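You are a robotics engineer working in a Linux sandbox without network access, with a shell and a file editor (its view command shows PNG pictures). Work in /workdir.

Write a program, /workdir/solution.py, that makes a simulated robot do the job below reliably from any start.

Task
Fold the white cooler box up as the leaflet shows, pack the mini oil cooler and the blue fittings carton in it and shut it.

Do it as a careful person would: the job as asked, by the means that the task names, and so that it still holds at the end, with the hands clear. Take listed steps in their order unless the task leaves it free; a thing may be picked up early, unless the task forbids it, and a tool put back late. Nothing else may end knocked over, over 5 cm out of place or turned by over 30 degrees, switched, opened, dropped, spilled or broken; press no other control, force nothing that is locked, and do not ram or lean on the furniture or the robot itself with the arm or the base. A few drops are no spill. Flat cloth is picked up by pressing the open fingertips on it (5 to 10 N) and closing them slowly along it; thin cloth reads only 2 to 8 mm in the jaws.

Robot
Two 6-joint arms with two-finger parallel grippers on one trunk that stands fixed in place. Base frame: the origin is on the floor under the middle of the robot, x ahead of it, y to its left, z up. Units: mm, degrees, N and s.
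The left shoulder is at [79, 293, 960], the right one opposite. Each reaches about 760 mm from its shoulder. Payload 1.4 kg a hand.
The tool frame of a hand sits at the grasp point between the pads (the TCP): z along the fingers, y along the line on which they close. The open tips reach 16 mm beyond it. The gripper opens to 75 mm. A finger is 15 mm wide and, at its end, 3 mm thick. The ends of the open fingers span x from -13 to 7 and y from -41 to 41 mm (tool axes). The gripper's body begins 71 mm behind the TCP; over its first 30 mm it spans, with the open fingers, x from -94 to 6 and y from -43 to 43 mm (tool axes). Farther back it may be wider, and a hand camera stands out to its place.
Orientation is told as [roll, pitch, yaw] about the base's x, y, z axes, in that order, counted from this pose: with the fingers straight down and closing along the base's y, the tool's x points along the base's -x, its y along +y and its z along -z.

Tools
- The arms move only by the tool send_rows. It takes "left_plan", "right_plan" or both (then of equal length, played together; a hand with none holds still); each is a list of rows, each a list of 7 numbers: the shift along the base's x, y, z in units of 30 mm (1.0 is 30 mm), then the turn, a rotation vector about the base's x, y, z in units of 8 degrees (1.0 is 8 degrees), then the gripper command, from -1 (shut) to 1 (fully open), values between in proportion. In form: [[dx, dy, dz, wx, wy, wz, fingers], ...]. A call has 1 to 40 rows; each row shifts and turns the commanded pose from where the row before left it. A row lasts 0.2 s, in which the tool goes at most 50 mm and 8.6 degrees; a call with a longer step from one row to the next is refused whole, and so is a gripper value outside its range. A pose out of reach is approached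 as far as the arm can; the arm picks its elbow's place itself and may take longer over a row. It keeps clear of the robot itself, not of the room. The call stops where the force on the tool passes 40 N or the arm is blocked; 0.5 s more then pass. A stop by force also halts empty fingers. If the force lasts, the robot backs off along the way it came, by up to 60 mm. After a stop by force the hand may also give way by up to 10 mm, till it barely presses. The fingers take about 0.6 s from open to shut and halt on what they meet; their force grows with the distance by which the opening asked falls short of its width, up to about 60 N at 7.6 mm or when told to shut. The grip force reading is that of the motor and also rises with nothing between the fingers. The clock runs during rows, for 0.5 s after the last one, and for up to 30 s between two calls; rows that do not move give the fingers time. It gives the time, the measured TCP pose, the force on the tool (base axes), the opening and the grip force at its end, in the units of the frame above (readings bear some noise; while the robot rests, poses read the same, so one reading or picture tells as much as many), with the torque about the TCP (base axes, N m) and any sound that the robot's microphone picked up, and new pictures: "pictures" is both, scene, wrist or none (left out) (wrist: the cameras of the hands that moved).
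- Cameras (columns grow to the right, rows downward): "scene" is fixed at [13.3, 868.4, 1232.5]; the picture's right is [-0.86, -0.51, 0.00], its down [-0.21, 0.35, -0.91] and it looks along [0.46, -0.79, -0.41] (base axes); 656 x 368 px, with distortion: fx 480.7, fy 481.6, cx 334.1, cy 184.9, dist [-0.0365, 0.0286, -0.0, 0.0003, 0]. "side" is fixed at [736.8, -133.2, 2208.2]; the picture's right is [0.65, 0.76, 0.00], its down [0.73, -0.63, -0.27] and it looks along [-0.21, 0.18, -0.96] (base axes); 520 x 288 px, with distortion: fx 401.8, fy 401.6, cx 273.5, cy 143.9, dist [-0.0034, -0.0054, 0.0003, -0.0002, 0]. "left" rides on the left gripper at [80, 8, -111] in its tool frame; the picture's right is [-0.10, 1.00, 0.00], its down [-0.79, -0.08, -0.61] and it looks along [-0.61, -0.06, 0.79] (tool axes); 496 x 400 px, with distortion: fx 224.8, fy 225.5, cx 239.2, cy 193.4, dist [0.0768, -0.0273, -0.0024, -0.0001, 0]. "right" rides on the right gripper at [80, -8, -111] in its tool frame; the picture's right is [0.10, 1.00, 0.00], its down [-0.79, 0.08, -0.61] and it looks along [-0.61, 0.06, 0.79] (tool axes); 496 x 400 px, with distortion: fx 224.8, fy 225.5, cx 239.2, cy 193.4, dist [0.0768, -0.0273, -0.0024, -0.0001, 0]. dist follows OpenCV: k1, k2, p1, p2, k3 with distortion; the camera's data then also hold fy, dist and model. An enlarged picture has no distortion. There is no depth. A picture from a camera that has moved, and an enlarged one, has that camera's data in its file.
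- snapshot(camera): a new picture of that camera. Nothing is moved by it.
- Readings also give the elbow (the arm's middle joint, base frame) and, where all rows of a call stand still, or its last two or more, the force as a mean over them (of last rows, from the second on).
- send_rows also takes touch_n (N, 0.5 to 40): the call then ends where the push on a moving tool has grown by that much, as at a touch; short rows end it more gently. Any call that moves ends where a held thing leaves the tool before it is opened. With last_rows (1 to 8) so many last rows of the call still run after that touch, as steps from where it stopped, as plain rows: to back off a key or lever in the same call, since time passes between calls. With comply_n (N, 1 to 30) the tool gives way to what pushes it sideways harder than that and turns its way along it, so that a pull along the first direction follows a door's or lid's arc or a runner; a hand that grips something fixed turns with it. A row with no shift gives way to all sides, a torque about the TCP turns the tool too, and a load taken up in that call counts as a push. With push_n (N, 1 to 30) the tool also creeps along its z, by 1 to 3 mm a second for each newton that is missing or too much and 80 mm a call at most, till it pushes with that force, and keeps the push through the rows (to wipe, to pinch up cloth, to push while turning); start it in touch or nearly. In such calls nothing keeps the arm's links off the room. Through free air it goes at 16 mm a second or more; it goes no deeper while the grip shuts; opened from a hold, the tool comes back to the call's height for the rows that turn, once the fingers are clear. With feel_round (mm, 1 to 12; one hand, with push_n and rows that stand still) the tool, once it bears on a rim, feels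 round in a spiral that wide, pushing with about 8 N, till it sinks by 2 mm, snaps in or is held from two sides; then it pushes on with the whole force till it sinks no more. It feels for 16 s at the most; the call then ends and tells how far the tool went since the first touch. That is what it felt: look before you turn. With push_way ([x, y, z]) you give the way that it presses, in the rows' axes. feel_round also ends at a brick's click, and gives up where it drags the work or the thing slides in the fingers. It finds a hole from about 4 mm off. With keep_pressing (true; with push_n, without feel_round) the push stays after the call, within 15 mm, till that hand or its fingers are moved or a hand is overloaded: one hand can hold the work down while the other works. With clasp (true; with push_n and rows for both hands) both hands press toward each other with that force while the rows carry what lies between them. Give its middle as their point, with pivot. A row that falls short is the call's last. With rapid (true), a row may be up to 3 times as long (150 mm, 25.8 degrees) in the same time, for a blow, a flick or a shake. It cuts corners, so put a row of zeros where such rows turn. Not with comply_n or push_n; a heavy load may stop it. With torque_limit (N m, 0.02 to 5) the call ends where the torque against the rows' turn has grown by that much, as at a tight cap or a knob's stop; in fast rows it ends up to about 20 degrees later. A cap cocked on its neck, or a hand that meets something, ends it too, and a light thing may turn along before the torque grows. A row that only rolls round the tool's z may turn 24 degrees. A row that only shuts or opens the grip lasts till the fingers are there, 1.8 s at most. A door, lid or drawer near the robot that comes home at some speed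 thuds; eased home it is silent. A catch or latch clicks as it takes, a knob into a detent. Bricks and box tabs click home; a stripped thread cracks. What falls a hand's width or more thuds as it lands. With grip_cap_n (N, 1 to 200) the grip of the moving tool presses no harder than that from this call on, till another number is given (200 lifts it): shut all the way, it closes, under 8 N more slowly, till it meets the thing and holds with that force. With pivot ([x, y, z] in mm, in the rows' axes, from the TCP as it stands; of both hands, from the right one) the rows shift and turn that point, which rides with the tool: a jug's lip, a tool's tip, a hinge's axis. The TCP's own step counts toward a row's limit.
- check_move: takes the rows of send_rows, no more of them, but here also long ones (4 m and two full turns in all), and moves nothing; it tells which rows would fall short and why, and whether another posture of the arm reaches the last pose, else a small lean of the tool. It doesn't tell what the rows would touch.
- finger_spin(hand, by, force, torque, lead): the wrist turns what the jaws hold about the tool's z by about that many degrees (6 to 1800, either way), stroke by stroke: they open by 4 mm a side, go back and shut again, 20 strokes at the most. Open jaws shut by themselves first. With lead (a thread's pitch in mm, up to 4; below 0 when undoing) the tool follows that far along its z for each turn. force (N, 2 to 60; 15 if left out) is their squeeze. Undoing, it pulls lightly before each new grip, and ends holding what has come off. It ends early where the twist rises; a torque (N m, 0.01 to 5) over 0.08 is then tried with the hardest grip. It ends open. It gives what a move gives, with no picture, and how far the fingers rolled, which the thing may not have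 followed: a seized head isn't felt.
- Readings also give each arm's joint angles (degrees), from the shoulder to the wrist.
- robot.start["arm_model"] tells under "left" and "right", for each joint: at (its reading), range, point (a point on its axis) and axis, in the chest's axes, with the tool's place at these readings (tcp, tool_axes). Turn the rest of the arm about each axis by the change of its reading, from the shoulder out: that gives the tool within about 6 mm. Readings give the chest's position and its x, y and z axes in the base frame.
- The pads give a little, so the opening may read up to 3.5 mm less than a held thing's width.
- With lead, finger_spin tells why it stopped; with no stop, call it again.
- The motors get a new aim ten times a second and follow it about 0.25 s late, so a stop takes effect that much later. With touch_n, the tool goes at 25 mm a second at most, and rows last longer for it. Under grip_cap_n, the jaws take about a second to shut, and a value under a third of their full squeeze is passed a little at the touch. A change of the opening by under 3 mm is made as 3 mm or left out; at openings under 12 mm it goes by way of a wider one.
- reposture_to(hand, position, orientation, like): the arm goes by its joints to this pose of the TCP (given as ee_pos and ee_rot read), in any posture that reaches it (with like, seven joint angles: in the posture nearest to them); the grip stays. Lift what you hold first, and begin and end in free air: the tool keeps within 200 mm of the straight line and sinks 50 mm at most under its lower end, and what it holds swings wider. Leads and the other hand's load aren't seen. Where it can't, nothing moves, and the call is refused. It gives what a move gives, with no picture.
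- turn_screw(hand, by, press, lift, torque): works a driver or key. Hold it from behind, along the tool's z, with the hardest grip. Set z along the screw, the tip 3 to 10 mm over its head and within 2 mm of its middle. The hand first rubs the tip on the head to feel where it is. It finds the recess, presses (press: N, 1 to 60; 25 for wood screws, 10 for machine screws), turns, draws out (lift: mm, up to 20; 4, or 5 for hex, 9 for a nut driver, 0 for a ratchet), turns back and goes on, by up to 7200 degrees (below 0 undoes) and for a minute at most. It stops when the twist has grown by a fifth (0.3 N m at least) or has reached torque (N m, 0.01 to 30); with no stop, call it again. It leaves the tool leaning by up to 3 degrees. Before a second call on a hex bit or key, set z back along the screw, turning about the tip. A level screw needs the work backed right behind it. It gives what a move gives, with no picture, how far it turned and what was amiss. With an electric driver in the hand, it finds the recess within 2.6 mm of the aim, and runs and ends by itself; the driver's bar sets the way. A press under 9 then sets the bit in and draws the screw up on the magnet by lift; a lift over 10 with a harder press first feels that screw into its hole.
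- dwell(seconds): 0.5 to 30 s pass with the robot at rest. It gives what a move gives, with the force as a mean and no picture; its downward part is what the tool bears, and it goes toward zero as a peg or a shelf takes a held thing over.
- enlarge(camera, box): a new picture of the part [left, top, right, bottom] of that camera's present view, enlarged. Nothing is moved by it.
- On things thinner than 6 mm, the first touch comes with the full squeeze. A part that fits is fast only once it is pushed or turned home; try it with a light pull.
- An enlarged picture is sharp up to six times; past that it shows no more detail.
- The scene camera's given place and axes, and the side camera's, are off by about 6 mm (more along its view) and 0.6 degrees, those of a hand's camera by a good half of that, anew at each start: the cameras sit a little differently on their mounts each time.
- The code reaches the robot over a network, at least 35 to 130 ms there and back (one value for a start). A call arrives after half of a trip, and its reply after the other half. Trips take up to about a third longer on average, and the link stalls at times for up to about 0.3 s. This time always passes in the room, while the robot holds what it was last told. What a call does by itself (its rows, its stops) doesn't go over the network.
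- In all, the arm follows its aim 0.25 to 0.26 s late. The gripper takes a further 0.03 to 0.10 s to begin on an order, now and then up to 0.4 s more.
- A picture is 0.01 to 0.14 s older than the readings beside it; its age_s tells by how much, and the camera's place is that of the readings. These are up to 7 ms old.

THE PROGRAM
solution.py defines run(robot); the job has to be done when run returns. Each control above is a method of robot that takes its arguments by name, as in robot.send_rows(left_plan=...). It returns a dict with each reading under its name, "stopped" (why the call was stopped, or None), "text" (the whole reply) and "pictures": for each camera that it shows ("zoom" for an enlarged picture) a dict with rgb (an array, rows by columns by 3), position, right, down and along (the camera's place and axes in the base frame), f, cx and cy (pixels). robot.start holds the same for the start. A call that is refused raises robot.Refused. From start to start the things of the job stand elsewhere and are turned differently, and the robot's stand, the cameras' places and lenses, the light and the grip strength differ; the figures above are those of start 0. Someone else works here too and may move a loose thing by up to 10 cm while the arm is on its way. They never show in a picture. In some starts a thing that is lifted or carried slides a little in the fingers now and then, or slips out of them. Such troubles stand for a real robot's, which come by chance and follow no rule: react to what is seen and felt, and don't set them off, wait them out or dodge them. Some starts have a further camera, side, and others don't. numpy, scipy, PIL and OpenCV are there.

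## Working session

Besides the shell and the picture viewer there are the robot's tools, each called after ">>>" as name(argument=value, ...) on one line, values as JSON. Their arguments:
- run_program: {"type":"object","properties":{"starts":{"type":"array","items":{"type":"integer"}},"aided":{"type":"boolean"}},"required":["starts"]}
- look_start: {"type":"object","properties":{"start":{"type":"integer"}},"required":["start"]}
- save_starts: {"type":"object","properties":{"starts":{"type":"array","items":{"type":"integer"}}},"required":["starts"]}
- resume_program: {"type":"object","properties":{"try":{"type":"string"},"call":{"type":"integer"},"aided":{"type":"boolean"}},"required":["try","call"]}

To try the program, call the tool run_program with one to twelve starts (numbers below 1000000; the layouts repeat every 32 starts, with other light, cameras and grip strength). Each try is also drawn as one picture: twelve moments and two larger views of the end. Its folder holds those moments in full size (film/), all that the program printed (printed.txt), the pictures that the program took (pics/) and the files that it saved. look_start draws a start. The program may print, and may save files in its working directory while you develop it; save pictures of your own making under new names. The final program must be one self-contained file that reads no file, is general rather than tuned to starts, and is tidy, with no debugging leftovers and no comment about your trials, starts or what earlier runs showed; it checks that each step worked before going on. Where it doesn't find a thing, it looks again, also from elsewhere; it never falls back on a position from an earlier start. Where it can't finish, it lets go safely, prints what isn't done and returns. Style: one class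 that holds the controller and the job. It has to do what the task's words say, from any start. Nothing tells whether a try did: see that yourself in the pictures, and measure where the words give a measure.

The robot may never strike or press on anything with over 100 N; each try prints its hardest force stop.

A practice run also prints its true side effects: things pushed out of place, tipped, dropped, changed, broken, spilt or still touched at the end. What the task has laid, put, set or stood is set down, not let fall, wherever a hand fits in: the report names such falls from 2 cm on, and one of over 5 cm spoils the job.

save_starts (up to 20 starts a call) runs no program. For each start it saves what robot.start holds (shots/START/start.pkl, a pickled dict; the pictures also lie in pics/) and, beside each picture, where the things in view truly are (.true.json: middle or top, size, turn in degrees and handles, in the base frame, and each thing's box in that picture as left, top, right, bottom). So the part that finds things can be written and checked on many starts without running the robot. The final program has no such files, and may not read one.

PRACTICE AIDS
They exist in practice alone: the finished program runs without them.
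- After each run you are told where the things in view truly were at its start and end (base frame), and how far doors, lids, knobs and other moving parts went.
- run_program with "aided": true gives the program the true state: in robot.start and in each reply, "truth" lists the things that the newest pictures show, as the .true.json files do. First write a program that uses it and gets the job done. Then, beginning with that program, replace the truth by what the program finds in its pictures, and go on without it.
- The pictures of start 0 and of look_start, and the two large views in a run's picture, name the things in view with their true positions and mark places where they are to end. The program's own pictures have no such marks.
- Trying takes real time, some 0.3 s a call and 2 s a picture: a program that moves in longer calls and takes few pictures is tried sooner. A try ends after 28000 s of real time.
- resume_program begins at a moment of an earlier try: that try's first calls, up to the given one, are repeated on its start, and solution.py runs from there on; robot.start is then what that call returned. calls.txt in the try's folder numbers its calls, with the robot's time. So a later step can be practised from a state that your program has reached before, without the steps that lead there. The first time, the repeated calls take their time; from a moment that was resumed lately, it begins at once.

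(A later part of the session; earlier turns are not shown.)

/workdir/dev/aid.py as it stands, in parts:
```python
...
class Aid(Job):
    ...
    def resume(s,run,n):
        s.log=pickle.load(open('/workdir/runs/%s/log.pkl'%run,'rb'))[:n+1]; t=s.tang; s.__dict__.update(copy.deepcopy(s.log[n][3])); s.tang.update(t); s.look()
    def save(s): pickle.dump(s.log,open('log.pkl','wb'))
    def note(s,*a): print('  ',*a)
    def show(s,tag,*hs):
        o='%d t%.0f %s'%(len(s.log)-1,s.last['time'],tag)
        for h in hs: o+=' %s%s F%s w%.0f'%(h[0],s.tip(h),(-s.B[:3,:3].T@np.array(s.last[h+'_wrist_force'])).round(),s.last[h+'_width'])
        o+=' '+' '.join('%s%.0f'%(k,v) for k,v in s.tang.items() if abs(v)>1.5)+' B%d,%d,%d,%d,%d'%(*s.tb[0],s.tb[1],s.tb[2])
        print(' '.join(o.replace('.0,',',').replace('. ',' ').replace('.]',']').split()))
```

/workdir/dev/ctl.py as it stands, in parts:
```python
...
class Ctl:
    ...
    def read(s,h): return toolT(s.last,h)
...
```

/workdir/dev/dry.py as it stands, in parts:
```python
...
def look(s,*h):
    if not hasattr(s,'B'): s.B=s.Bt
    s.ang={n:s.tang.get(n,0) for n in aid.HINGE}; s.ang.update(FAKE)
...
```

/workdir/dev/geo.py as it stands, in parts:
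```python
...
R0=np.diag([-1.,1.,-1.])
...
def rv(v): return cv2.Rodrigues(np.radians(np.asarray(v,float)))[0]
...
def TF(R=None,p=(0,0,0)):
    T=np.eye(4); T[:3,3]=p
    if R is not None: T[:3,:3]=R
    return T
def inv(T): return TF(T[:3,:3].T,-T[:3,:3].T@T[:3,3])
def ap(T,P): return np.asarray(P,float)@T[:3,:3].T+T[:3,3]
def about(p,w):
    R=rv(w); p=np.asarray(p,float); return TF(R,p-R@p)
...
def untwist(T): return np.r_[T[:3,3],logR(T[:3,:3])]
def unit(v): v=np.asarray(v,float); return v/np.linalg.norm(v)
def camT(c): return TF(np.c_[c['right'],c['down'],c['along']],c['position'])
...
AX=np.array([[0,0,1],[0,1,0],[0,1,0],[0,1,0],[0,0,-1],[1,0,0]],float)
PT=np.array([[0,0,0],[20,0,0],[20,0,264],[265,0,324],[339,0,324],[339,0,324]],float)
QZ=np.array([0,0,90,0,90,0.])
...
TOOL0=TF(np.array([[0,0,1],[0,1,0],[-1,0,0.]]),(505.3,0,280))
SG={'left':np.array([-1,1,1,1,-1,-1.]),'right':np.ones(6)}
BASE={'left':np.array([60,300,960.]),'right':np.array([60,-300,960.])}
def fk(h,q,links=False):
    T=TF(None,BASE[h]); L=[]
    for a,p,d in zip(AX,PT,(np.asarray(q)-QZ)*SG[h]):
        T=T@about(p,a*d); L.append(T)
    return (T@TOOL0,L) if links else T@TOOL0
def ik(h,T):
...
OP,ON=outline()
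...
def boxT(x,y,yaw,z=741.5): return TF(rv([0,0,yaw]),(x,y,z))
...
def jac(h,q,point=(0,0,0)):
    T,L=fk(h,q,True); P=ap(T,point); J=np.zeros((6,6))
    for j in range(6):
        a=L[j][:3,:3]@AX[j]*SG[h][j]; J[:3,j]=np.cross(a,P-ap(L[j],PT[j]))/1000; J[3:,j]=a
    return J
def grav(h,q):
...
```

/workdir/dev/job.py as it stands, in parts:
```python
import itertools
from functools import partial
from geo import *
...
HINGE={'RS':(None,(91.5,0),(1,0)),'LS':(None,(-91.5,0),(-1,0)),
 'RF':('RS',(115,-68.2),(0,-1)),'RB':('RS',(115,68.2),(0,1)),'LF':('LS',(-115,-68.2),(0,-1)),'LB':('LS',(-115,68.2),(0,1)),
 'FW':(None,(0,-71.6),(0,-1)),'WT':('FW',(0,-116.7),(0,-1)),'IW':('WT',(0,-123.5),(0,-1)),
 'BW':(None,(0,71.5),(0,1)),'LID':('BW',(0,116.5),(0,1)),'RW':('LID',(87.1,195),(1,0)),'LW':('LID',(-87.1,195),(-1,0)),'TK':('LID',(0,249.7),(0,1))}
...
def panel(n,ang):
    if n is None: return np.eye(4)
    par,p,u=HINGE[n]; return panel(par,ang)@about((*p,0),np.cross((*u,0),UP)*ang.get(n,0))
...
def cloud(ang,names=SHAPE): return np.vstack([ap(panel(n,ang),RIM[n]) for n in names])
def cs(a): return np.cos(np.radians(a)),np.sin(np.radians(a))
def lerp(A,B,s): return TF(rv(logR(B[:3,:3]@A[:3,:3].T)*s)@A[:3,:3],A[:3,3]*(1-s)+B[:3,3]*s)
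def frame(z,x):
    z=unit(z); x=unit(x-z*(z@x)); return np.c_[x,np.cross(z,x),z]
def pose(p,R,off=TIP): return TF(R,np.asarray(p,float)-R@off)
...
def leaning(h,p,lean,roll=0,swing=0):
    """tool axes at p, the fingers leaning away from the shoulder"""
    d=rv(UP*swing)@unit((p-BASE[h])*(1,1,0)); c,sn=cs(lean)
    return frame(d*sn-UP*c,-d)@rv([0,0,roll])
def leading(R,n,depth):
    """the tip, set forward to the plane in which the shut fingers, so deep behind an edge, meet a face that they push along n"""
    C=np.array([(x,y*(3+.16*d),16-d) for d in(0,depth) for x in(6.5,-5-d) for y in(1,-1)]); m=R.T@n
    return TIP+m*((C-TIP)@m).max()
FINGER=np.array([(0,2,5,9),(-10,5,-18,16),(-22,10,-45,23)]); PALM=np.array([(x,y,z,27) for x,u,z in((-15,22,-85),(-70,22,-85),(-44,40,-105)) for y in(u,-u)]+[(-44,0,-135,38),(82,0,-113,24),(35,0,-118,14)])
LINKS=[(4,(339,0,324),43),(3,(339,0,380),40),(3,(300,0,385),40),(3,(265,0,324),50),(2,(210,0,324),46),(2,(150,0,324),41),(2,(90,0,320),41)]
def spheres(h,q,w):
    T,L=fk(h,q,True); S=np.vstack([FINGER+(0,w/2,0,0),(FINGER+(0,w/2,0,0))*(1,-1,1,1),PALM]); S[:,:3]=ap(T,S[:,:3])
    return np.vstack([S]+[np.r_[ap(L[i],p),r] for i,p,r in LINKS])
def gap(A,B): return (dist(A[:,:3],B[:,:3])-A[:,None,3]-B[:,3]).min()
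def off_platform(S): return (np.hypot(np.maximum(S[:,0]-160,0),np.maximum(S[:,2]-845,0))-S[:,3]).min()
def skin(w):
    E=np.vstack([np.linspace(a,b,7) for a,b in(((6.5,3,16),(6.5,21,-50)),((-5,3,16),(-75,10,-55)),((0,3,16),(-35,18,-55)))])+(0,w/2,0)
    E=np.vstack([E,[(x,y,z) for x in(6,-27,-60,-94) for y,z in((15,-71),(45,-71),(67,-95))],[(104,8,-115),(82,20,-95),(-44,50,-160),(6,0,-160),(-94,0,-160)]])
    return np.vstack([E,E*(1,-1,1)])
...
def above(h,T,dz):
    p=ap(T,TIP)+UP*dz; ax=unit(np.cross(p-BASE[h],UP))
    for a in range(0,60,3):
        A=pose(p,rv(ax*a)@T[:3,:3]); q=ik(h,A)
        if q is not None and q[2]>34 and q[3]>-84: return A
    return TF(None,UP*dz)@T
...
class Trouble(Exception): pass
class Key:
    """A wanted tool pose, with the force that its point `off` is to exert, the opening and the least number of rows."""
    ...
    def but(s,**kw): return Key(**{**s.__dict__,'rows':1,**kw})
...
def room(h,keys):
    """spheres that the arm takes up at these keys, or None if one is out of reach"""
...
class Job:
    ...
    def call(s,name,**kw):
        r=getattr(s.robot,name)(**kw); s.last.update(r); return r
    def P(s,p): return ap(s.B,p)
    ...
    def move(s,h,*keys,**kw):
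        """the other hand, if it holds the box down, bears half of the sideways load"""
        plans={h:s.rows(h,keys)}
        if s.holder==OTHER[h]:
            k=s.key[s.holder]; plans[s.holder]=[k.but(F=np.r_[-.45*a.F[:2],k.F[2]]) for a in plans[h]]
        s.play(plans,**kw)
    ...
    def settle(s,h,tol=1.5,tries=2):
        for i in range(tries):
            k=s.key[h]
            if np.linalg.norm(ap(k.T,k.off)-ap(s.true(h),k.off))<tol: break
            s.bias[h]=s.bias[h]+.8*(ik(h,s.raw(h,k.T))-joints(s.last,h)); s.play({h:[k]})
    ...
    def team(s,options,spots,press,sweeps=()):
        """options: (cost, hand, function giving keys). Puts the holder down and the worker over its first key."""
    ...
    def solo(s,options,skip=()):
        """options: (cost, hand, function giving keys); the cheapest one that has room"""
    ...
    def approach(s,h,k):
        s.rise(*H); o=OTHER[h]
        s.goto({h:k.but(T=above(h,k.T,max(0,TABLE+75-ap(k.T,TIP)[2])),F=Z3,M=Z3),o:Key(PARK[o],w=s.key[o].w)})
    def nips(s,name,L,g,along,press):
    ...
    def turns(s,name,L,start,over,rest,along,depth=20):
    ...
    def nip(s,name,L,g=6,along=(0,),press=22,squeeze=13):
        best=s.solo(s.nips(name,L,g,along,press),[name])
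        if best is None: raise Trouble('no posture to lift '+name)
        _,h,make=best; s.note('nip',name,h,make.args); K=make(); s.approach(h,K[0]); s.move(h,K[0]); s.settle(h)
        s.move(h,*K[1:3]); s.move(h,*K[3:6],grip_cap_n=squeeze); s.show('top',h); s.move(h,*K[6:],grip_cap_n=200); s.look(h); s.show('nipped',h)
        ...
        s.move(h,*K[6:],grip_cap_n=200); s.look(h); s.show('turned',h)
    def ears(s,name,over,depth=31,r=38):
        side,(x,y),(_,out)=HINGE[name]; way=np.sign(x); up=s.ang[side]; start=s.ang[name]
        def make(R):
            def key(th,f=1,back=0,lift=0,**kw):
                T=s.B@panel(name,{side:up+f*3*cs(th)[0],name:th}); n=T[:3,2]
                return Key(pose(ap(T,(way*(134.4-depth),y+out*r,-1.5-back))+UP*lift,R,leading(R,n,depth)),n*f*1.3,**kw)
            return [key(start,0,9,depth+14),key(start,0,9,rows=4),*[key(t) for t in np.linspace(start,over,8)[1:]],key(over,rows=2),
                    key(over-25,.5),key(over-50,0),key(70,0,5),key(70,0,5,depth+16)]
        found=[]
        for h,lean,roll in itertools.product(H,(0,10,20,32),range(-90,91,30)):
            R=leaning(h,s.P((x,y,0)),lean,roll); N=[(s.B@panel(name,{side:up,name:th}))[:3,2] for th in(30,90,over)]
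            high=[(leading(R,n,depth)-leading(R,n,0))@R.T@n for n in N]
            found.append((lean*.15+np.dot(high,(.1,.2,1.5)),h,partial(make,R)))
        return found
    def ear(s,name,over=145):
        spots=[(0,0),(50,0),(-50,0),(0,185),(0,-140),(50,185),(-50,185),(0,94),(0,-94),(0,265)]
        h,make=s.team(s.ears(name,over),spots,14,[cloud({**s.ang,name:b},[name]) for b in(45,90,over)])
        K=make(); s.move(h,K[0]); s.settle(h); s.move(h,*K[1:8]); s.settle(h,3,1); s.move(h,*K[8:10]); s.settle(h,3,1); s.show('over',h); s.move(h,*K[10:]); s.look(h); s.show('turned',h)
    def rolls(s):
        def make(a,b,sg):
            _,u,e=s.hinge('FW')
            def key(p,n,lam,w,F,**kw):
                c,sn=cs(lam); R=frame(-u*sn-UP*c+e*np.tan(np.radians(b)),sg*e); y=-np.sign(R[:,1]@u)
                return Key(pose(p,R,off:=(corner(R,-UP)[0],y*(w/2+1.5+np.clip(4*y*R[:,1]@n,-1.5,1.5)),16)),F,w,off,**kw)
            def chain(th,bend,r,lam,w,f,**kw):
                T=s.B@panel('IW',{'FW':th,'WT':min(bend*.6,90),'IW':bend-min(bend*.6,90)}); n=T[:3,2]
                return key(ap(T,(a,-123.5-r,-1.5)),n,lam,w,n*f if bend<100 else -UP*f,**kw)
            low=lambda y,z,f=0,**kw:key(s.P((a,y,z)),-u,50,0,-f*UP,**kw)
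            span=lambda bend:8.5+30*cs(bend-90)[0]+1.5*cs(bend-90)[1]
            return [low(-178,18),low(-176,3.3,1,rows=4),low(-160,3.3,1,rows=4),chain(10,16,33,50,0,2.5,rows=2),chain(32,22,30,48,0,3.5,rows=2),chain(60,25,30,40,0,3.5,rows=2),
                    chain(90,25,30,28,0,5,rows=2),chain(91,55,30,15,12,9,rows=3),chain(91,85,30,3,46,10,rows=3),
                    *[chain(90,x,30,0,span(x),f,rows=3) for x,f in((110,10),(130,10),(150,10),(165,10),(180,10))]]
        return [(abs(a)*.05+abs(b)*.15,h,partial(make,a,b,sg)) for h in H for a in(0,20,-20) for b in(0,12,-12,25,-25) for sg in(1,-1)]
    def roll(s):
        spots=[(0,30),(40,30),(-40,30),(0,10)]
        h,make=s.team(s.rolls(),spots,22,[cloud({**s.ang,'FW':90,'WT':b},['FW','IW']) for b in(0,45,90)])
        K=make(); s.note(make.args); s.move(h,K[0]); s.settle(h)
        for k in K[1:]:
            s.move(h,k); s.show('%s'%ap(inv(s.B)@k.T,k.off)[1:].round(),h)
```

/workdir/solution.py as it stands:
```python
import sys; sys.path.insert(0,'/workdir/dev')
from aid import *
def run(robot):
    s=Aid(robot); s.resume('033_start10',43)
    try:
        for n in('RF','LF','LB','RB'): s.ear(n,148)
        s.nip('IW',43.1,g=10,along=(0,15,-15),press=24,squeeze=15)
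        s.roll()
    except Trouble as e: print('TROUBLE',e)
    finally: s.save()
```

```bash
cd /workdir
python - <<'E'
s=open('dev/job.py').read()
i=s.index("    def ears(s,"); j=s.index("    def ear(s,")
s=s[:i]+'''    def ears(s,name,over,depth=31):
        side,(x,y),(_,out)=HINGE[name]; way=np.sign(x); up=s.ang[side]; start=s.ang[name]; r=38-2*out
        def overhang(R,th):
            n=(s.B@panel(name,{side:90,name:th}))[:3,2]
            return n,max(0,np.degrees(np.arctan((leading(R,n,depth)-leading(R,n,0))@R.T@n/depth))+(5 if th<90 else 0))*min(1,1.4*abs(cs(th)[0]))
        def make(R0):
            def key(th,f=1,back=0,lift=0,**kw):
                n,tilt=overhang(R0,th); R=rv(np.cross(n,UP)*tilt)@R0; T=s.B@panel(name,{side:up+f*3*cs(th)[0],name:th})
                return Key(pose(ap(T,(way*(134.4-depth),y+out*r,-1.5-back))+UP*lift,R,leading(R,T[:3,2],depth)),n*f*1.5,**kw)
            return [key(start,0,9,depth+14),key(start,0,9,rows=4),*[key(t) for t in np.linspace(start,over,8)[1:]],key(over,rows=2),
                    key(over-25,.5),key(over-50,0),key(70,0,5),key(70,0,5,depth+16)]
        found=[]
        for h,lean,roll in itertools.product(H,(0,10,20,32),range(-90,91,30)):
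            R=leaning(h,s.P((x,y,0)),lean,roll); tilts=[overhang(R,th)[1] for th in(0,45,over)]
            if max(tilts)<35: found.append((lean*.15+sum(tilts)*.2,h,partial(make,R)))
        return found
'''+s[j:]
s=s.replace("low=lambda y,z,f=0,**kw:key(s.P((a,y,z)),-u,50,0,-f*UP,**kw)","low=lambda y,z,**kw:key(s.P((a,y,z)),-u,50,0,Z3,**kw)")
s=s.replace("low(-178,18),low(-176,3.3,1,rows=4),low(-160,3.3,1,rows=4)","low(-176,7),low(-158,7,rows=4)")
open('dev/job.py','w').write(s)
E
timeout 300 python dev/dry.py 10 033_start10 43 2>&1 | cut -c1-200 | grep -v "^[0-9]"
```

```text
   team right cost 16 gap 142 holder [ -0.  185.    1.5] [ 1.2  0.7 -9.9] -14.0
   team right cost 24 gap 97 holder [ -0.  185.    1.5] [ 1.2  0.7 -9.9] -14.0
   team left cost 15 gap 59 holder [   0.  -140.     1.5] [ 0.1  1.4 -9.9] -14.0
TROUBLE no posture for both hands
dry ok 21 calls, sim 46 s, cpu 13 s
```

```bash
cd /workdir; python - <<'E'
s=open('dev/geo.py').read()
s=s.replace('''    T=TF(None,BASE[h]); L=[]
    for a,p,d in zip(AX,PT,(np.asarray(q)-QZ)*SG[h]):
        T=T@about(p,a*d); L.append(T)
    return (T@TOOL0,L) if links else T@TOOL0''','''    a=np.radians((q-QZ)*SG[h])[:,None,None]; L=np.eye(4)+np.sin(a)*SCREW+(1-np.cos(a))*SCREW2; L[0,:3,3]+=BASE[h]
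    for j in range(1,6): L[j]=L[j-1]@L[j]
    return (L[5]@TOOL0,L) if links else L[5]@TOOL0''')
s=s.replace("def fk(","""def cross(a,b): return np.array([a[1]*b[2]-a[2]*b[1],a[2]*b[0]-a[0]*b[2],a[0]*b[1]-a[1]*b[0]])
SCREW=np.array([np.block([[np.cross(np.eye(3),a),np.cross(p,a)[:,None]],[np.zeros(4)]]) for a,p in zip(AX,PT)]); SCREW2=SCREW@SCREW
def fk(""")
s=s.replace('''    T,L=fk(h,q,True); P=ap(T,point); J=np.zeros((6,6))
    for j in range(6):
        a=L[j][:3,:3]@AX[j]*SG[h][j]; J[:3,j]=np.cross(a,P-ap(L[j],PT[j]))/1000; J[3:,j]=a
    return J''','''    T,L=fk(h,q,True); axes=np.einsum('jab,jb->aj',L[:,:3,:3],AX)*SG[h]
    return np.vstack([cross(axes,ap(T,point)[:,None]-np.einsum('jab,jb->aj',L[:,:3,:3],PT)-L[:,:3,3].T)/1000,axes])''')
s=s.replace("def unit(v): v=np.asarray(v,float); return v/np.linalg.norm(v)","def unit(v): v=np.asarray(v,float); return v/np.sqrt(v@v)")
open('dev/geo2.py','w').write(s)
t=open('dev/job.py').read().replace('np.cross(','cross(').replace("np.c_[x,cross(z,x),z]","np.array([x,cross(z,x),z]).T")
t=t.replace('''    T,L=fk(h,q,True); S=np.vstack([FINGER+(0,w/2,0,0),(FINGER+(0,w/2,0,0))*(1,-1,1,1),PALM]); S[:,:3]=ap(T,S[:,:3])
    return np.vstack([S]+[np.r_[ap(L[i],p),r] for i,p,r in LINKS])''','''    T,L=fk(h,q,True); F=FINGER+(0,w/2,0,0); S=np.vstack([F,F*(1,-1,1,1),PALM,LINKS]); n=len(LINKS); L=L[LINK_OF]
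    S[:-n,:3]=ap(T,S[:-n,:3]); S[-n:,:3]=np.einsum('jab,jb->ja',L[:,:3,:3],LINKS[:,:3])+L[:,:3,3]
    return S''')
t=t.replace("LINKS=[(4,(339,0,324),43),(3,(339,0,380),40),(3,(300,0,385),40),(3,(265,0,324),50),(2,(210,0,324),46),(2,(150,0,324),41),(2,(90,0,320),41)]","LINKS=np.array([(339,0,324,43),(339,0,380,40),(300,0,385,40),(265,0,324,50),(210,0,324,46),(150,0,324,41),(90,0,320,41.)]); LINK_OF=[4,3,3,3,2,2,2]")
t=t.replace("def skin(w):","@lru_cache\ndef skin(w):").replace("import partial","import partial,lru_cache")
open('dev/job.py','w').write(t)
E
cd dev; python - <<'E'
import geo,geo2,numpy as np
q=np.array([10,20,70,30,60,-40.])
for h in('left','right'): print(abs(geo.fk(h,q)-geo2.fk(h,q)).max(),abs(geo.jac(h,q,(1,2,3))-geo2.jac(h,q,(1,2,3))).max())
E
mv geo2.py geo.py; cat > map.py <<'E'
import sys; sys.path.insert(0,'/workdir/dev')
from job import *
from multiprocessing import Pool
class J(Job):
    def __init__(s,B): s.B=B; s.ang={n:0 for n in HINGE}
def reach(s,opts,skip=None):
    if skip is not None:
        b=s.solo(opts,skip); return None if b is None else (b[0],b[1])
    for c,h,m in sorted(opts,key=lambda c:c[0]):
        if room(h,m()) is not None: return c,h
def f(a):
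    s=J(boxT(*a)); al=(0,48,-48); R=[]
    for n in('RS','LS'): R+=[reach(s,s.nips(n,45,6,al,22),[n]),reach(s,s.turns(n,45,22,138,80,al),[n])]
    s.ang.update(RS=80,LS=80)
    R+=[reach(s,s.ears(n,148)) for n in('RF','LF','RB','LB')]
    s.ang.update(RF=80,LF=80,RB=80,LB=80)
    R+=[reach(s,s.nips('IW',43,10,(0,),24),['IW']),reach(s,s.rolls())]
    o=['-' if r is None else r[1][0].upper() if r[0]<12 else r[1][0] for r in R]
    return ''.join(o[:4])+'.'+''.join(o[4:8])+'.'+''.join(o[8:])
if __name__=='__main__':
  with Pool(2) as p:
    for yaw in(-90,-70,-50,-30,0,30):
        for X in(350,380,410):
            print(yaw,X,' '.join(p.map(f,[(X,Y,yaw) for Y in(-40,20,80,140)])),flush=True)
E
time python map.py
```

```text
0.0 1.1102230246251565e-16
0.0 1.249000902703301e-16
-90 350 RRRL.--RL.-- LRLL.--RL.-- L-LL.--RL.-- LLLL.--rL.--
-90 380 RRRL.-RRL.-- LRLL.LrRL.-- L-LL.L-RL.-- LLLL.L-lL.--
-90 410 RRRL.lRRL.-- LRLL.LRRL.-- L-LL.L-rL.-- LLLL.L--L.--
-70 350 RRRR.--RL.-- LRRl.--RL.-- LRLL.L-rL.-- LRLL.L-lL.--
-70 380 RRRR.r-RL.-- LRR-.--rL.-- LRLL.L-rL.-- LRLL.L--L.--
-70 410 RRRR.rRrL.-- RRR-.rRrL.-- LRLL.Lr-L.-- LRLL.L--L.--
-50 350 RRR-.R-rL.-- RRR-.r-rL.-- LRL-.r--L.-- LRL-.L-lL.--
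-50 380 RRRR.R-rL.-- RRRR.r--L.-- LRL-.r--L.-- LRLl.L--L.--
-50 410 RRRR.R--L.-- RRRR.R--L.-- LRRR.r--L.-- LRLl.l--L.--
-30 350 RRR-.R--L.-R RRR-.R--L.-R LRL-.R--L.-R LRL-.R-lL.-R
-30 380 RRR-.R--L.-R RRR-.R--L.-R LRR-.R--L.-R LRL-.R--L.-R
-30 410 RrRR.R--L.-R RRRR.R--L.-R -RRR.R--L.-R L-LR.R--L.-R
0 350 R---.R-L-.-R L---.R-L-.-R L---.R-L-.-R L---.r-L-.-R
0 380 R-R-.RlLR.-R L-L-.RLLR.-R L-L-.rLLr.-R L-L-.-LL-.-R
0 410 R-r-.rL-R.-R L-l-.-L-R.-R L-L-.-Llr.-R L-L-.-Ll-.-R
30 350 RLL-.-RL-.-R LLL-.-RL-.-R LLL-.lLL-.-R LLL-.lLL-.-R
30 380 LLL-.-RL-.-R LLL-.-RL-.-R LLL-.-LL-.-R LlL-.-LL-.-R
30 410 LLLL.-RL-.-R LlLL.-RL-.-R LlLL.-RLR.-R L-LL.-LL-.-R
real	1m23.914s
user	2m39.838s
sys	0m0.156s
```

```bash
cd /workdir; python - <<'E'
s=open('dev/job.py').read()
i=s.index("    def ears(s,"); j=s.index("    def rolls(s")
s=s[:i]+'''    def ears(s,name,full=152):
        side,(x,y),(_,out)=HINGE[name]; way=np.sign(x); start,up=s.ang[name],s.ang[side]
        def make(b,sg,gain,over):
            def key(th,w,at=None,upright=87,depth=15,**kw):
                T=lambda th:s.B@panel(name,{side:upright,name:th}); R=T(th)[:3,:3]@frame((-way,np.tan(np.radians(b))*out,0),(0,sg*out,0))
                return Key(pose(ap(T(th if at is None else at),(way*(134.4-depth),y+out*(31+4*(sg>0)),0)),R),Z3,w,**kw)
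            first=start+gain; rest=.57*over-6.5; back=max(rest,first)
            return [key(first,30,start,up,-14),key(first,30,start,up,rows=3),key(first,3,rows=5,shut=True),*[key(t,3,shut=True) for t in np.linspace(first,over,6)[1:]],
                    *[key(t,3,upright=up,shut=True) for t in np.linspace(over,back,3)[1:]],key(back,20,rest,up,rows=2),key(back,20,rest,up,-16)]
        return [((full-over)*.1+25*(over<full)+abs(b)*.2+gain*.15,h,partial(make,b,sg,gain,over)) for h in H for b in(0,12,-12,24,-24) for sg in(1,-1) for gain in(0,28)
                for over in(full,120,95,70) if over>start*1.75+40 or over==full]
    def ear(s,name):
        spots=[(0,0),(50,0),(-50,0),(0,185),(0,-94),(50,185),(-50,185),(0,94),(0,265)]
        h,make=s.team(s.ears(name),spots,12,[cloud({**s.ang,name:b},[name]) for b in(45,90,150)]); s.note(make.args)
        K=make(); s.move(h,K[0]); s.settle(h); s.move(h,K[1]); s.move(h,*K[2:8],grip_cap_n=30); s.show('over',h)
        s.move(h,*K[8:],grip_cap_n=200); s.look(h); s.show('turned',h)
'''+s[j:]
open('dev/job.py','w').write(s)
m=open('dev/map.py').read()
i=m.index("def f(a)"); j=m.index("if __name__")
m=m[:i]+'''def ear(s,n):
    s.ang[n]=0
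    for k in range(1,4):
        r=None
        for c,h,m in sorted(s.ears(n),key=lambda c:c[0]):
            if room(h,m()) is not None: r=m.args[-1]; break
        if r is None: return '-'
        if r>140: return str(k)
        s.ang[n]=.57*r-6.5
    return '-'
def f(a):
    s=J(boxT(*a)); al=(0,48,-48); R=[]
    for n in('RS','LS'): R+=[reach(s,s.nips(n,45,6,al,22),[n]),reach(s,s.turns(n,45,22,138,80,al),[n])]
    R+=[reach(s,s.nips('IW',43,10,(0,),24),['IW'])]
    s.ang.update(RS=80,LS=80); E=''.join(ear(s,n) for n in('RF','LF','RB','LB'))
    s.ang.update(RF=80,LF=80,RB=80,LB=80); R+=[reach(s,s.rolls())]
    o=['-' if r is None else r[1][0].upper() if r[0]<12 else r[1][0] for r in R]
    return ''.join(o[:5])+'.'+E+'.'+o[5]
'''+m[j:]
m=m.replace("(-90,-70,-50,-30,0,30)","(-70,-55,-40,-25,0,25)")
open('dev/map.py','w').write(m)
E
cd dev; time python map.py
```

```text
-70 350 RRRR-.2121.- LRRl-.1121.- LRLL-.1121.- LRLL-.1111.-
-70 380 RRRRL.2121.- LRR-L.1121.- LRLLL.1121.- LRLLL.1121.-
-70 410 RRRRL.2121.- RRR-L.1121.- LRLLL.11-1.- LRLLL.11-1.-
-55 350 RRR--.2221.- RRR--.1221.- LRL--.1221.- LRLl-.1211.-
-55 380 RRRRL.2121.- RRRRL.2121.- LRL-L.11-1.- LRLlL.11-1.-
-55 410 RRRRL.21-1.- RRRRL.21-1.- LRL-L.11-1.- LRLlL.11-1.-
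-40 350 RRR--.2221.- RRR-L.2221.- LRL-L.1211.- LRL-L.1211.-
-40 380 RRRRL.21-1.R RRRRL.21-1.R LRRRL.11-1.R LRL-L.11-1.R
-40 410 RRRRR.21-1.R RRRRL.21-1.R RRRRL.21-1.R LRL-L.11-1.R
-25 350 RRR-R.1-11.R LRR-L.1-11.R LRL-L.2-11.R LRL-L.1-11.R
-25 380 RrR-R.11-1.R RRR-L.21-1.R LRR-L.2111.R L-L-L.1111.R
-25 410 R-RRR.11-1.R R-RRL.11-1.R --RRL.21-1.R L-LrL.21-1.R
0 350 R---R.1111.R L---R.1111.R L---L.1111.R L---L.1111.R
0 380 R-R-R.1111.R L-L-R.1111.R L-L-L.2111.R L-L-L.2111.R
0 410 R-r-R.11-1.R L-l-R.-111.R L-L-L.2111.R L-L-L.-111.R
25 350 RLL-R.112-.R LLL-R.111-.R LLL-L.211-.R LlL-L.111-.R
25 380 LLL-R.1121.R LlL-R.-111.R LlL-L.-111.R L-L-L.1111.R
25 410 L-LLR.-121.R L-LLR.-111.R L-LLL.-111.R L-LLL.-111.R
real	1m36.803s
user	3m0.463s
sys	0m0.237s
```

```bash
cd /workdir
python - <<'E'
s=open('dev/job.py').read()
s=s.replace("-u,50,0,Z3,**kw)","-u,38,0,Z3,**kw)").replace("chain(10,16,33,50,0,2.5,rows=2),chain(32,22,30,48,0,3.5,rows=2)","chain(10,22,33,38,0,2.5,rows=2),chain(32,28,30,40,0,3.5,rows=2)").replace("chain(60,25,30,40","chain(60,30,30,36").replace("chain(90,25,30,28","chain(90,32,30,26")
s+='''    def carries(s,goal):
        mid=TF(None,(0,55,0)); Bs=[lerp(s.B@mid,goal@mid,t)@inv(mid) for t in np.linspace(0,1,5)]
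        def make(side,a,b,sg):
            way=HINGE[side][2][0]; T=panel(side,s.ang); R=T[:3,:3]@frame((-way,np.tan(np.radians(b)),0),(0,sg,0))
            key=lambda B,w,depth=18,**kw:Key(B@pose(ap(T,(way*(136.5-depth),a,0)),R),w=w,**kw)
            return [key(Bs[0],26,-14),key(Bs[0],26,rows=3),key(Bs[0],3,rows=5,shut=True),*[key(B,3,F=-1.5*UP,shut=True,rows=2) for B in Bs[1:]],key(goal,22,rows=2),key(goal,22,-14)]
        return [(abs(b)*.1+abs(a-20)*.05,h,partial(make,side,a,b,sg)) for h in H for side in('RS','LS') for a in(20,-25) for b in(0,15,-15,30,-30) for sg in(1,-1)]
    def carry(s,goal):
        best=s.solo(s.carries(goal),list(HINGE))
        if best is None: raise Trouble('no posture to move the box')
        _,h,make=best; s.note('carry',h,make.args); K=make(); s.approach(h,K[0]); s.move(h,K[0]); s.settle(h)
        s.move(h,K[1]); s.move(h,*K[2:7],grip_cap_n=30); s.settle(h,3,1); s.move(h,*K[7:],grip_cap_n=200); s.B=goal; s.look(h); s.show('carried',h)
'''
open('dev/job.py','w').write(s)
E
cat > solution.py <<'E'
import sys; sys.path.insert(0,'/workdir/dev')
from aid import *
def run(robot):
    s=Aid(robot); s.resume('033_start10',43)
    try:
        s.nip('IW',43.1,g=10,along=(0,15,-15),press=24,squeeze=15)
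        s.carry(boxT(372,80,0))
        for n in('RF','LF','LB','RB'):
            for i in range(3):
                if s.ang[n]<70: s.ear(n)
        s.roll()
    except Trouble as e: print('TROUBLE',e)
    finally: s.save()
E
timeout 300 python dev/dry.py 10 033_start10 43 2>&1 | cut -c1-200 | grep -v "^[0-9]"
```

```text
   nip IW left (15, 0, 1, 50)
   carry left ('LS', 20, 0, 1)
   team right cost 38 gap 92 holder [ -0.  185.    1.5] [ 1.4 -0.2 -9.9] -12.0
   (-24, 1, 0, 120)
   team right cost 29 gap 92 holder [ -0.  185.    1.5] [ 1.4 -0.2 -9.9] -12.0
   (-24, 1, 0, 120)
   team right cost 29 gap 92 holder [ -0.  185.    1.5] [ 1.4 -0.2 -9.9] -12.0
   (-24, 1, 0, 120)
   team right cost 0 gap 53 holder [ -0.  185.    1.5] [ 1.4 -0.2 -9.9] -12.0
   (0, -1, 28, 152)
   team right cost 0 gap 53 holder [ -0.  185.    1.5] [ 1.4 -0.2 -9.9] -12.0
   (0, -1, 28, 152)
   team right cost 0 gap 53 holder [ -0.  185.    1.5] [ 1.4 -0.2 -9.9] -12.0
   (0, -1, 28, 152)
   team left cost 12 gap 48 holder [ -0.  -94.    1.5] [ 5.1  4.7 -7.2] -12.0
   (0, -1, 0, 152)
   team left cost 12 gap 48 holder [ -0.  -94.    1.5] [ 5.1  4.7 -7.2] -12.0
   (0, -1, 0, 152)
   team left cost 12 gap 48 holder [ -0.  -94.    1.5] [ 5.1  4.7 -7.2] -12.0
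   (0, -1, 0, 152)
   team left cost 11 gap 70 holder [  0.  -94.    1.5] [ 3.9  3.6 -8.5] -12.0
   (0, 1, 0, 152)
   team left cost 11 gap 70 holder [  0.  -94.    1.5] [ 3.9  3.6 -8.5] -12.0
   (0, 1, 0, 152)
   team left cost 11 gap 70 holder [  0.  -94.    1.5] [ 3.9  3.6 -8.5] -12.0
   (0, 1, 0, 152)
   team right cost 8 gap 58 holder [-0.  30.   1.5] [ 3.3 -6.1 -7.2] -22.0
   (0, 0, 1)
dry ok 112 calls, sim 257 s, cpu 31 s
```

```bash
cd /workdir; sed -i "s/boxT(372,80,0)/boxT(372,40,0)/" solution.py; timeout 300 python dev/dry.py 10 033_start10 43 2>&1 | cut -c1-200 | grep -v "^[0-9]" | uniq -w 12 | grep -v team | uniq
```

```text
   nip IW left (15, 0, 1, 50)
   carry left ('LS', 20, 0, 1)
   (-12, 1, 0, 152)
   (0, -1, 28, 152)
   (12, -1, 28, 152)
   (0, 1, 0, 152)
   (0, 0, 1)
dry ok 112 calls, sim 255 s, cpu 27 s
```

>>> resume_program(try="033_start10", call=43, aided=true)

```text
start 10: the program ran to its end; ended at 235 s after 65 calls; force stops 0; side effects: parcel is still touched; parcel front is still touched; parcel roll is still touched; parcel inner is still touched; picture: runs/037_start10/film.png
truly, at the start (base frame, mm): white cooler box middle [433.0, -16.0, 741.0], turned -72.0 degrees; mini oil cooler middle [583.0, -263.0, 753.0], turned 40.0 degrees; white cooler box inside top [435.0, -15.0, 743.0], turned -72.0 degrees; blue fittings carton middle [413.0, -254.0, 753.0], turned 122.0 degrees; folded blue t-shirt middle [482.0, 516.0, 769.0], turned -89.0 degrees; folded blue t-shirt middle [490.0, 507.0, 749.0], turned -91.0 degrees; white cooler box right front ear middle [377.0, -154.0, 741.0], turned to -0.0 degrees (shut 90.0, open 0.0); white cooler box inner wall middle [295.0, -61.0, 741.0], turned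 to 0.0 degrees (shut 90.0, open 0.0); white cooler box wall top middle [319.0, -53.0, 741.0], turned to -0.0 degrees (shut 90.0, open 0.0); white cooler box right side middle [469.0, -124.0, 741.0], turned to 0.0 degrees (shut 90.0, open 0.0); white cooler box front wall middle [344.0, -45.0, 741.0], turned to -0.0 degrees (shut 90.0, open 0.0); white cooler box left side middle [397.0, 93.0, 741.0], turned to 0.0 degrees (shut 90.0, open 0.0); white cooler box left back ear middle [486.0, 122.0, 741.0], turned to 0.0 degrees (shut 90.0, open 0.0); white cooler box left front ear middle [306.0, 62.0, 741.0], turned to -0.0 degrees (shut 90.0, open 0.0); white cooler box right back ear middle [558.0, -94.0, 741.0], turned to 0.0 degrees (shut 90.0, open 0.0); white cooler box left lid wing middle [577.0, 142.0, 741.0], turned to 0.0 degrees (shut 90.0, open 0.0)
truly, at the end (base frame, mm): white cooler box middle [366.0, 43.0, 742.0], turned -1.0 degrees; mini oil cooler middle [583.0, -263.0, 753.0], turned 40.0 degrees; white cooler box inside top [366.0, 45.0, 744.0], turned -1.0 degrees; blue fittings carton middle [413.0, -254.0, 753.0], turned 122.0 degrees; white cooler box front wall middle [364.0, -36.0, 764.0], turned to 69.9 degrees (shut 90.0, open 0.0); white cooler box wall top middle [364.0, -45.0, 788.0], turned to 2.9 degrees (shut 90.0, open 0.0); white cooler box inner wall middle [364.0, -45.0, 813.0], turned to 19.9 degrees (shut 90.0, open 0.0); white cooler box right front ear middle [434.0, -30.0, 771.0], turned to 83.0 degrees (shut 90.0, open 0.0); white cooler box back wall middle [368.0, 137.0, 742.0], turned to 0.1 degrees (shut 90.0, open 0.0); white cooler box left back ear middle [294.0, 119.0, 770.0], turned to 77.2 degrees (shut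 90.0, open 0.0); white cooler box right back ear middle [441.0, 116.0, 770.0], turned to 76.0 degrees (shut 90.0, open 0.0); white cooler box left front ear middle [294.0, -27.0, 772.0], turned to 83.2 degrees (shut 90.0, open 0.0); white cooler box left side middle [269.0, 46.0, 764.0], turned to 75.2 degrees (shut 90.0, open 0.0); white cooler box right side middle [463.0, 41.0, 763.0], turned to 74.9 degrees (shut 90.0, open 0.0); white cooler box lid middle [370.0, 226.0, 742.0], turned to -0.0 degrees (shut 90.0, open 0.0); white cooler box left lid wing middle [266.0, 232.0, 743.0], turned to 0.3 degrees (shut 90.0, open 0.0)
truly, parts that move: white cooler box right front ear turns from 90 (shut) to 0 (open) degrees: -0 at the start, -1.1 to 149.2 on the way, 83 at the end; white cooler box inner wall turns from 90 (shut) to 0 (open) degrees: 0 at the start, 0 to 51.7 on the way, 19.9 at the end; white cooler box wall top turns from 90 (shut) to 0 (open) degrees: -0 at the start, -0 to 12.9 on the way, 2.9 at the end; white cooler box right side turns from 90 (shut) to 0 (open) degrees: 0 at the start, 0 to 87.6 on the way, 74.9 at the end; white cooler box front wall turns from 90 (shut) to 0 (open) degrees: -0 at the start, -0.3 to 91.2 on the way, 69.9 at the end; white cooler box left side turns from 90 (shut) to 0 (open) degrees: 0 at the start, 0 to 87.3 on the way, 75.2 at the end; white cooler box left back ear turns from 90 (shut) to 0 (open) degrees: 0 at the start, -1.1 to 150.9 on the way, 77.2 at the end; white cooler box left front ear turns from 90 (shut) to 0 (open) degrees: -0 at the start, -1.1 to 150.9 on the way, 83.2 at the end
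0,0
   team right cost 9 gap 72 holder [  0.  185.    1.5] [ 1.4 -0.3 -9.9] -12.0
   (-12, 1, 0, 152)
65 t143 over r[ 70.3 -36.3 28.5] F[2 0 1] w2 LS81 RS86 RF149 WT3 IW20 B365,44,743,-2,1
66 t147 turned r[ 77.2 -71.4 64.4] F[-0 -0 0] w20 LS81 RS79 RF76 WT3 IW20 B365,44,742,-2,0
   team right cost 0 gap 62 holder [ -4.7 184.5   1.5] [ 1.4 -0.3 -9.9] -12.0
   (0, -1, 28, 152)
74 t163 over r[-76.2 -40.6 33.9] F[3 3 1] w2 LS87 RS79 LF151 RF76 WT3 IW20 BW-2 LID2 B365,43,743,-2,0
75 t167 turned r[-65.3 -73.8 68.8] F[ 0 1 -0] w20 LS81 RS79 LF77 RF76 WT3 IW20 B365,43,742,-2,0
   team left cost 16 gap 57 holder [ -0.  -94.    1.5] [ 2.5  2.3 -9.4] -12.0
   (12, -1, 28, 152)
83 t184 over l[-77.6 38.6 29.5] F[-1 0 1] w2 LS87 RS79 LF77 RF76 LB151 WT3 IW20 B364,44,742,-2,0
84 t188 turned l[-65.5 67.6 68.9] F[-0 1 1] w20 LS81 RS79 LF77 RF76 LB77 WT3 IW20 B364,44,742,-2,0
   team left cost 11 gap 70 holder [  0.  -94.    1.5] [ 4.   3.5 -8.5] -12.0
   (0, 1, 0, 152)
90 t205 over l[76.5 38.7 26.5] F[-3 1 -1] w2 LS81 RS88 LF77 RF76 LB77 RB148 WT3 IW20 B366,46,742,-2,0
91 t209 turned l[65.3 73.7 61.1] F[ 2 -1 1] w20 LS81 RS78 LF77 RF76 LB77 RB76 WT3 IW20 B366,46,741,-2,0
   team right cost 9 gap 54 holder [-0.  30.   1.5] [-0.6 -6.9 -7.2] -22.0
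   (20, 0, 1)
98 t223 [-158 7] r[ 23.7 -159 7.7] F[ 3 2 -0] w0 LS81 RS78 LF77 RF76 LB77 RB76 WT3 IW20 B367,45,741,-1,0
99 t224 [-151 27] r[ 23.8 -149.6 29.5] F[-1 1 1] w0 LS81 RS78 LF77 RF76 LB77 RB76 FW8 WT7 IW29 B367,45,741,-1,0
100 t225 [-131 54] r[ 24.2 -126.3 57.5] F[-0 2 2] w0 LS81 RS78 LF77 RF76 LB77 RB76 FW25 WT12 IW38 B367,45,741,-1,0
101 t226 [-97 76] r[ 23.8 -89.5 78.9] F[-0 3 0] w0 LS79 RS77 LF79 RF78 LB77 RB76 FW54 WT13 IW41 B367,45,741,-1,0
102 t227 [-55 78] r[ 24.2 -43.1 80 ] F[ 1 2 -0] w0 LS77 RS75 LF90 RF90 LB77 RB76 FW89 WT11 IW36 B367,45,741,-1,0
103 t228 [-43 69] r[ 23.9 -31.2 70.5] F[ 2 4 -4] w12 LS77 RS76 LF93 RF93 LB77 RB76 FW91 WT11 IW52 B367,45,741,-1,0
104 t229 [-36 53] r[ 21.7 -52.5 37 ] F[ 1 2 -1] w47 LS77 RS77 LF79 RF79 LB77 RB76 FW57 WT4 IW29 B367,45,741,-1,0
105 t230 [-37 39] r[ 18.2 -61.2 18.2] F[ 2 4 -3] w37 LS76 RS76 LF80 RF80 LB77 RB76 FW60 WT4 IW29 B367,45,741,-1,0
106 t232 [-41 28] r[ 18.3 -64.3 11 ] F[ 0 1 -2] w32 LS76 RS75 LF81 RF81 LB77 RB76 FW64 WT4 IW29 B367,45,741,-1,0
107 t233 [-49 20] r[ 19.4 -73.7 8.8] F[-0 3 -6] w25 LS76 RS75 LF80 RF80 LB77 RB76 FW62 WT4 IW29 B367,45,741,-1,0
TROUBLE stopped in row 3 (right hand): the held thing left the tool; the commanded pose is now the measured one
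```

```bash
cd /workdir
python - <<'E'
s=open('dev/job.py').read()
i=s.index("            def chain(th"); j=s.index("        return [(abs(a)*.05+abs(b)*.15,h,partial(make,a,b,sg))")
s=s[:i]+'''            def chain(th,top,inner,r,lam,w,f,**kw):
                T=s.B@panel('IW',{'FW':th,'WT':top,'IW':inner}); n=T[:3,2]
                return key(ap(T,(a,-123.5-r,-1.5)),n,lam,w,n*f if top+inner<100 else -UP*f,**kw)
            low=lambda y,z,**kw:key(s.P((a,y,z)),-u,38,0,Z3,**kw)
            def astride(top,inner,f,r=26):
                y=ap(panel('IW',{'FW':90,'WT':top,'IW':inner}),(0,-123.5-r,-1.5))[1]
                return chain(90,top,inner,r,0,y+73.5,f,rows=3)
            return [low(-176,7),low(-158,7,rows=4),chain(8,7,28,33,38,0,2,rows=2),chain(28,12,36,30,40,0,2.5,rows=2),chain(58,12,38,27,36,0,2.5,rows=2),
                    chain(88,12,38,25,26,0,2.5,rows=2),chain(91,16,54,25,15,10,7,rows=3),chain(91,22,70,25,4,44,8,rows=3),
                    *[astride(*x) for x in((30,82,9),(42,92,9),(56,98,9),(72,98,9),(85,95,9))]]
'''+s[j:]
s=s.replace('''            s.move(h,k); s.show('%s'%ap(inv(s.B)@k.T,k.off)[1:].round(),h)''','''            s.move(h,k)
            if k is K[5] or k is K[6]: s.settle(h,3,1)
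            s.show('%s'%ap(inv(s.B)@k.T,k.off)[1:].round(),h)
        s.move(h,K[-1].but(shut=True,rows=5),grip_cap_n=30); s.show('shut',h); s.call('snapshot',camera='scene')''')
open('dev/job.py','w').write(s)
E
cat > solution.py <<'E'
import sys; sys.path.insert(0,'/workdir/dev')
from aid import *
def run(robot):
    s=Aid(robot); s.resume('037_start10',91)
    try:
        s.roll()
    except Trouble as e: print('TROUBLE',e)
    finally: s.save()
E
timeout 300 python dev/dry.py 10 037_start10 91 2>&1 | cut -c1-200 | tail -2
```

```text
   (20, 0, 1)
dry ok 18 calls, sim 25 s, cpu 2 s
```

>>> resume_program(try="037_start10", call=91, aided=true)

```text
start 10: the program ran to its end; ended at 244 s after 22 calls; force stops 0; side effects: parcel is still touched; parcel front is still touched; parcel roll is still touched; parcel inner is still touched; picture: runs/038_start10/film.png
truly, at the start (base frame, mm): white cooler box middle [433.0, -16.0, 741.0], turned -72.0 degrees; mini oil cooler middle [583.0, -263.0, 753.0], turned 40.0 degrees; white cooler box inside top [435.0, -15.0, 743.0], turned -72.0 degrees; blue fittings carton middle [413.0, -254.0, 753.0], turned 122.0 degrees; folded blue t-shirt middle [482.0, 516.0, 769.0], turned -89.0 degrees; folded blue t-shirt middle [490.0, 507.0, 749.0], turned -91.0 degrees; white cooler box right front ear middle [377.0, -154.0, 741.0], turned to -0.0 degrees (shut 90.0, open 0.0); white cooler box inner wall middle [295.0, -61.0, 741.0], turned to 0.0 degrees (shut 90.0, open 0.0); white cooler box wall top middle [319.0, -53.0, 741.0], turned to -0.0 degrees (shut 90.0, open 0.0); white cooler box right side middle [469.0, -124.0, 741.0], turned to 0.0 degrees (shut 90.0, open 0.0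); white cooler box front wall middle [344.0, -45.0, 741.0], turned to -0.0 degrees (shut 90.0, open 0.0); white cooler box left side middle [397.0, 93.0, 741.0], turned to 0.0 degrees (shut 90.0, open 0.0); white cooler box left back ear middle [486.0, 122.0, 741.0], turned to 0.0 degrees (shut 90.0, open 0.0); white cooler box left front ear middle [306.0, 62.0, 741.0], turned to -0.0 degrees (shut 90.0, open 0.0); white cooler box right back ear middle [558.0, -94.0, 741.0], turned to 0.0 degrees (shut 90.0, open 0.0); white cooler box left lid wing middle [577.0, 142.0, 741.0], turned to 0.0 degrees (shut 90.0, open 0.0)
truly, at the end (base frame, mm): white cooler box middle [366.0, 46.0, 741.0], turned -1.0 degrees; mini oil cooler middle [583.0, -263.0, 753.0], turned 40.0 degrees; white cooler box inside top [366.0, 47.0, 743.0], turned -1.0 degrees; blue fittings carton middle [413.0, -254.0, 753.0], turned 122.0 degrees; white cooler box wall top middle [365.0, -25.0, 790.0], turned to 8.5 degrees (shut 90.0, open 0.0); white cooler box inner wall middle [365.0, -7.0, 780.0], turned to 118.5 degrees (shut 90.0, open 0.0); white cooler box front wall middle [365.0, -26.0, 764.0], turned to 90.6 degrees (shut 90.0, open 0.0); white cooler box back wall middle [369.0, 140.0, 741.0], turned to 0.2 degrees (shut 90.0, open 0.0); white cooler box left back ear middle [299.0, 121.0, 766.0], turned to 77.2 degrees (shut 90.0, open 0.0); white cooler box right back ear middle [438.0, 118.0, 766.0], turned to 76.0 degrees (shut 90.0, open 0.0); white cooler box left side middle [272.0, 48.0, 764.0], turned to 83.5 degrees (shut 90.0, open 0.0); white cooler box left front ear middle [299.0, -21.0, 767.0], turned to 90.5 degrees (shut 90.0, open 0.0); white cooler box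 right side middle [460.0, 43.0, 764.0], turned to 83.5 degrees (shut 90.0, open 0.0); white cooler box lid middle [371.0, 229.0, 742.0], turned to -0.1 degrees (shut 90.0, open 0.0); white cooler box left lid wing middle [267.0, 234.0, 742.0], turned to 0.2 degrees (shut 90.0, open 0.0); white cooler box right lid wing middle [475.0, 229.0, 742.0], turned to 0.3 degrees (shut 90.0, open 0.0)
truly, parts that move: white cooler box right front ear turns from 90 (shut) to 0 (open) degrees: -0 at the start, -1.1 to 149.2 on the way, 90.5 at the end; white cooler box inner wall turns from 90 (shut) to 0 (open) degrees: 0 at the start, 0 to 118.5 on the way, 118.5 at the end; white cooler box wall top turns from 90 (shut) to 0 (open) degrees: -0 at the start, -0 to 14.5 on the way, 8.5 at the end; white cooler box right side turns from 90 (shut) to 0 (open) degrees: 0 at the start, 0 to 87.6 on the way, 83.5 at the end; white cooler box front wall turns from 90 (shut) to 0 (open) degrees: -0 at the start, -0.3 to 91.4 on the way, 90.6 at the end; white cooler box left side turns from 90 (shut) to 0 (open) degrees: 0 at the start, 0 to 87.3 on the way, 83.5 at the end; white cooler box left back ear turns from 90 (shut) to 0 (open) degrees: 0 at the start, -1.1 to 150.9 on the way, 77.2 at the end; white cooler box left front ear turns from 90 (shut) to 0 (open) degrees: -0 at the start, -1.1 to 150.9 on the way, 90.5 at the end
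   team right cost 9 gap 57 holder [-0.  30.   1.5] [-0.6 -6.9 -7.2] -22.0
   (20, 0, 1)
98 t223 [-158 7] r[ 24.3 -158.5 7.2] F[ 1 2 -1] w0 LS81 RS78 LF77 RF76 LB77 RB76 WT3 IW20 B366,46,741,-1,0
99 t224 [-148 29] r[ 24.5 -146 33.3] F[ 2 2 -0] w0 LS81 RS78 LF77 RF76 LB77 RB76 FW8 WT8 IW32 B366,46,741,-1,0
100 t225 [-125 54] r[ 24 -125.1 54.4] F[-2 3 1] w0 LS81 RS78 LF77 RF76 LB77 RB76 FW20 WT14 IW43 B366,46,741,-1,0
101 t226 [-91 71] r[ 23.6 -90.3 69.1] F[ 1 3 -0] w0 LS78 RS77 LF80 RF79 LB77 RB76 FW56 WT12 IW40 B366,46,741,-1,0
103 t228 [-54 70] r[ 22.6 -52.1 69.6] F[-1 1 -2] w0 LS77 RS75 LF91 RF92 LB77 RB76 FW90 WT10 IW35 B366,46,741,-1,0
105 t230 [-46 61] r[ 22.7 -45.6 63.3] F[ 3 3 -7] w10 LS77 RS76 LF94 RF94 LB77 RB76 FW91 WT14 IW50 B366,46,741,-1,0
106 t231 [-43 52] r[ 23.2 -45.2 56.1] F[ 1 2 -8] w44 LS77 RS77 LF94 RF93 LB77 RB76 FW91 WT13 IW66 B366,46,741,-1,0
107 t232 [-44 43] r[ 22.9 -45.3 47.1] F[ 1 2 -9] w30 LS79 RS79 LF93 RF92 LB77 RB76 FW91 WT14 IW85 B366,46,741,-1,0
108 t233 [-47 33] r[ 23.1 -46.2 44.7] F[ 0 2 -12] w27 LS80 RS80 LF92 RF92 LB77 RB76 FW91 WT14 IW91 B366,46,741,-1,0
109 t235 [-53 26] r[ 23.8 -50.2 44.3] F[ -2 0 -16] w23 LS80 RS80 LF92 RF92 LB77 RB76 FW91 WT11 IW97 B366,46,741,-1,0
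110 t236 [-59 22] r[ 23.7 -55.6 43 ] F[ 1 2 -17] w19 LS81 RS81 LF91 RF91 LB77 RB76 FW91 WT10 IW103 B366,46,741,-1,0
111 t238 [-63 20] r[ 23.8 -59.3 43.1] F[ 0 2 -17] w16 LS82 RS82 LF91 RF91 LB77 RB76 FW91 WT9 IW109 B366,46,741,-1,0
112 t244 shut r[ 23.6 -60.6 43.2] F[ -1 2 -20] w12 LS84 RS84 LF90 RF90 LB77 RB76 FW91 WT8 IW118 B366,46,741,-1,0
```

```bash
cd /workdir; cat > solution.py <<'E'
import sys; sys.path.insert(0,'/workdir/dev')
from aid import *
def run(robot):
    s=Aid(robot); s.resume('033_start10',43)
    try:
        _,h,make=s.solo(s.nips('IW',43.1,24,(0,),24),['IW']); a,b,sg,top=make.args
        K=make(); s.approach(h,K[0]); s.move(h,K[0]); s.settle(h); s.move(h,*K[1:3]); s.move(h,K[3],grip_cap_n=11); s.show('shut',h)
        for top in(6,10,14,18,24,30):
            s.move(h,make.func(a,b,sg,top)[5]); s.show(top,h)
        s.move(h,*make.func(a,b,sg,top)[6:],grip_cap_n=200); s.show('end',h)
    except Trouble as e: print('TROUBLE',e)
    finally: s.save()
E
timeout 300 python dev/dry.py 10 033_start10 43 2>&1 | cut -c1-200 | tail -1
```

```text
dry ok 12 calls, sim 16 s, cpu 0 s
```

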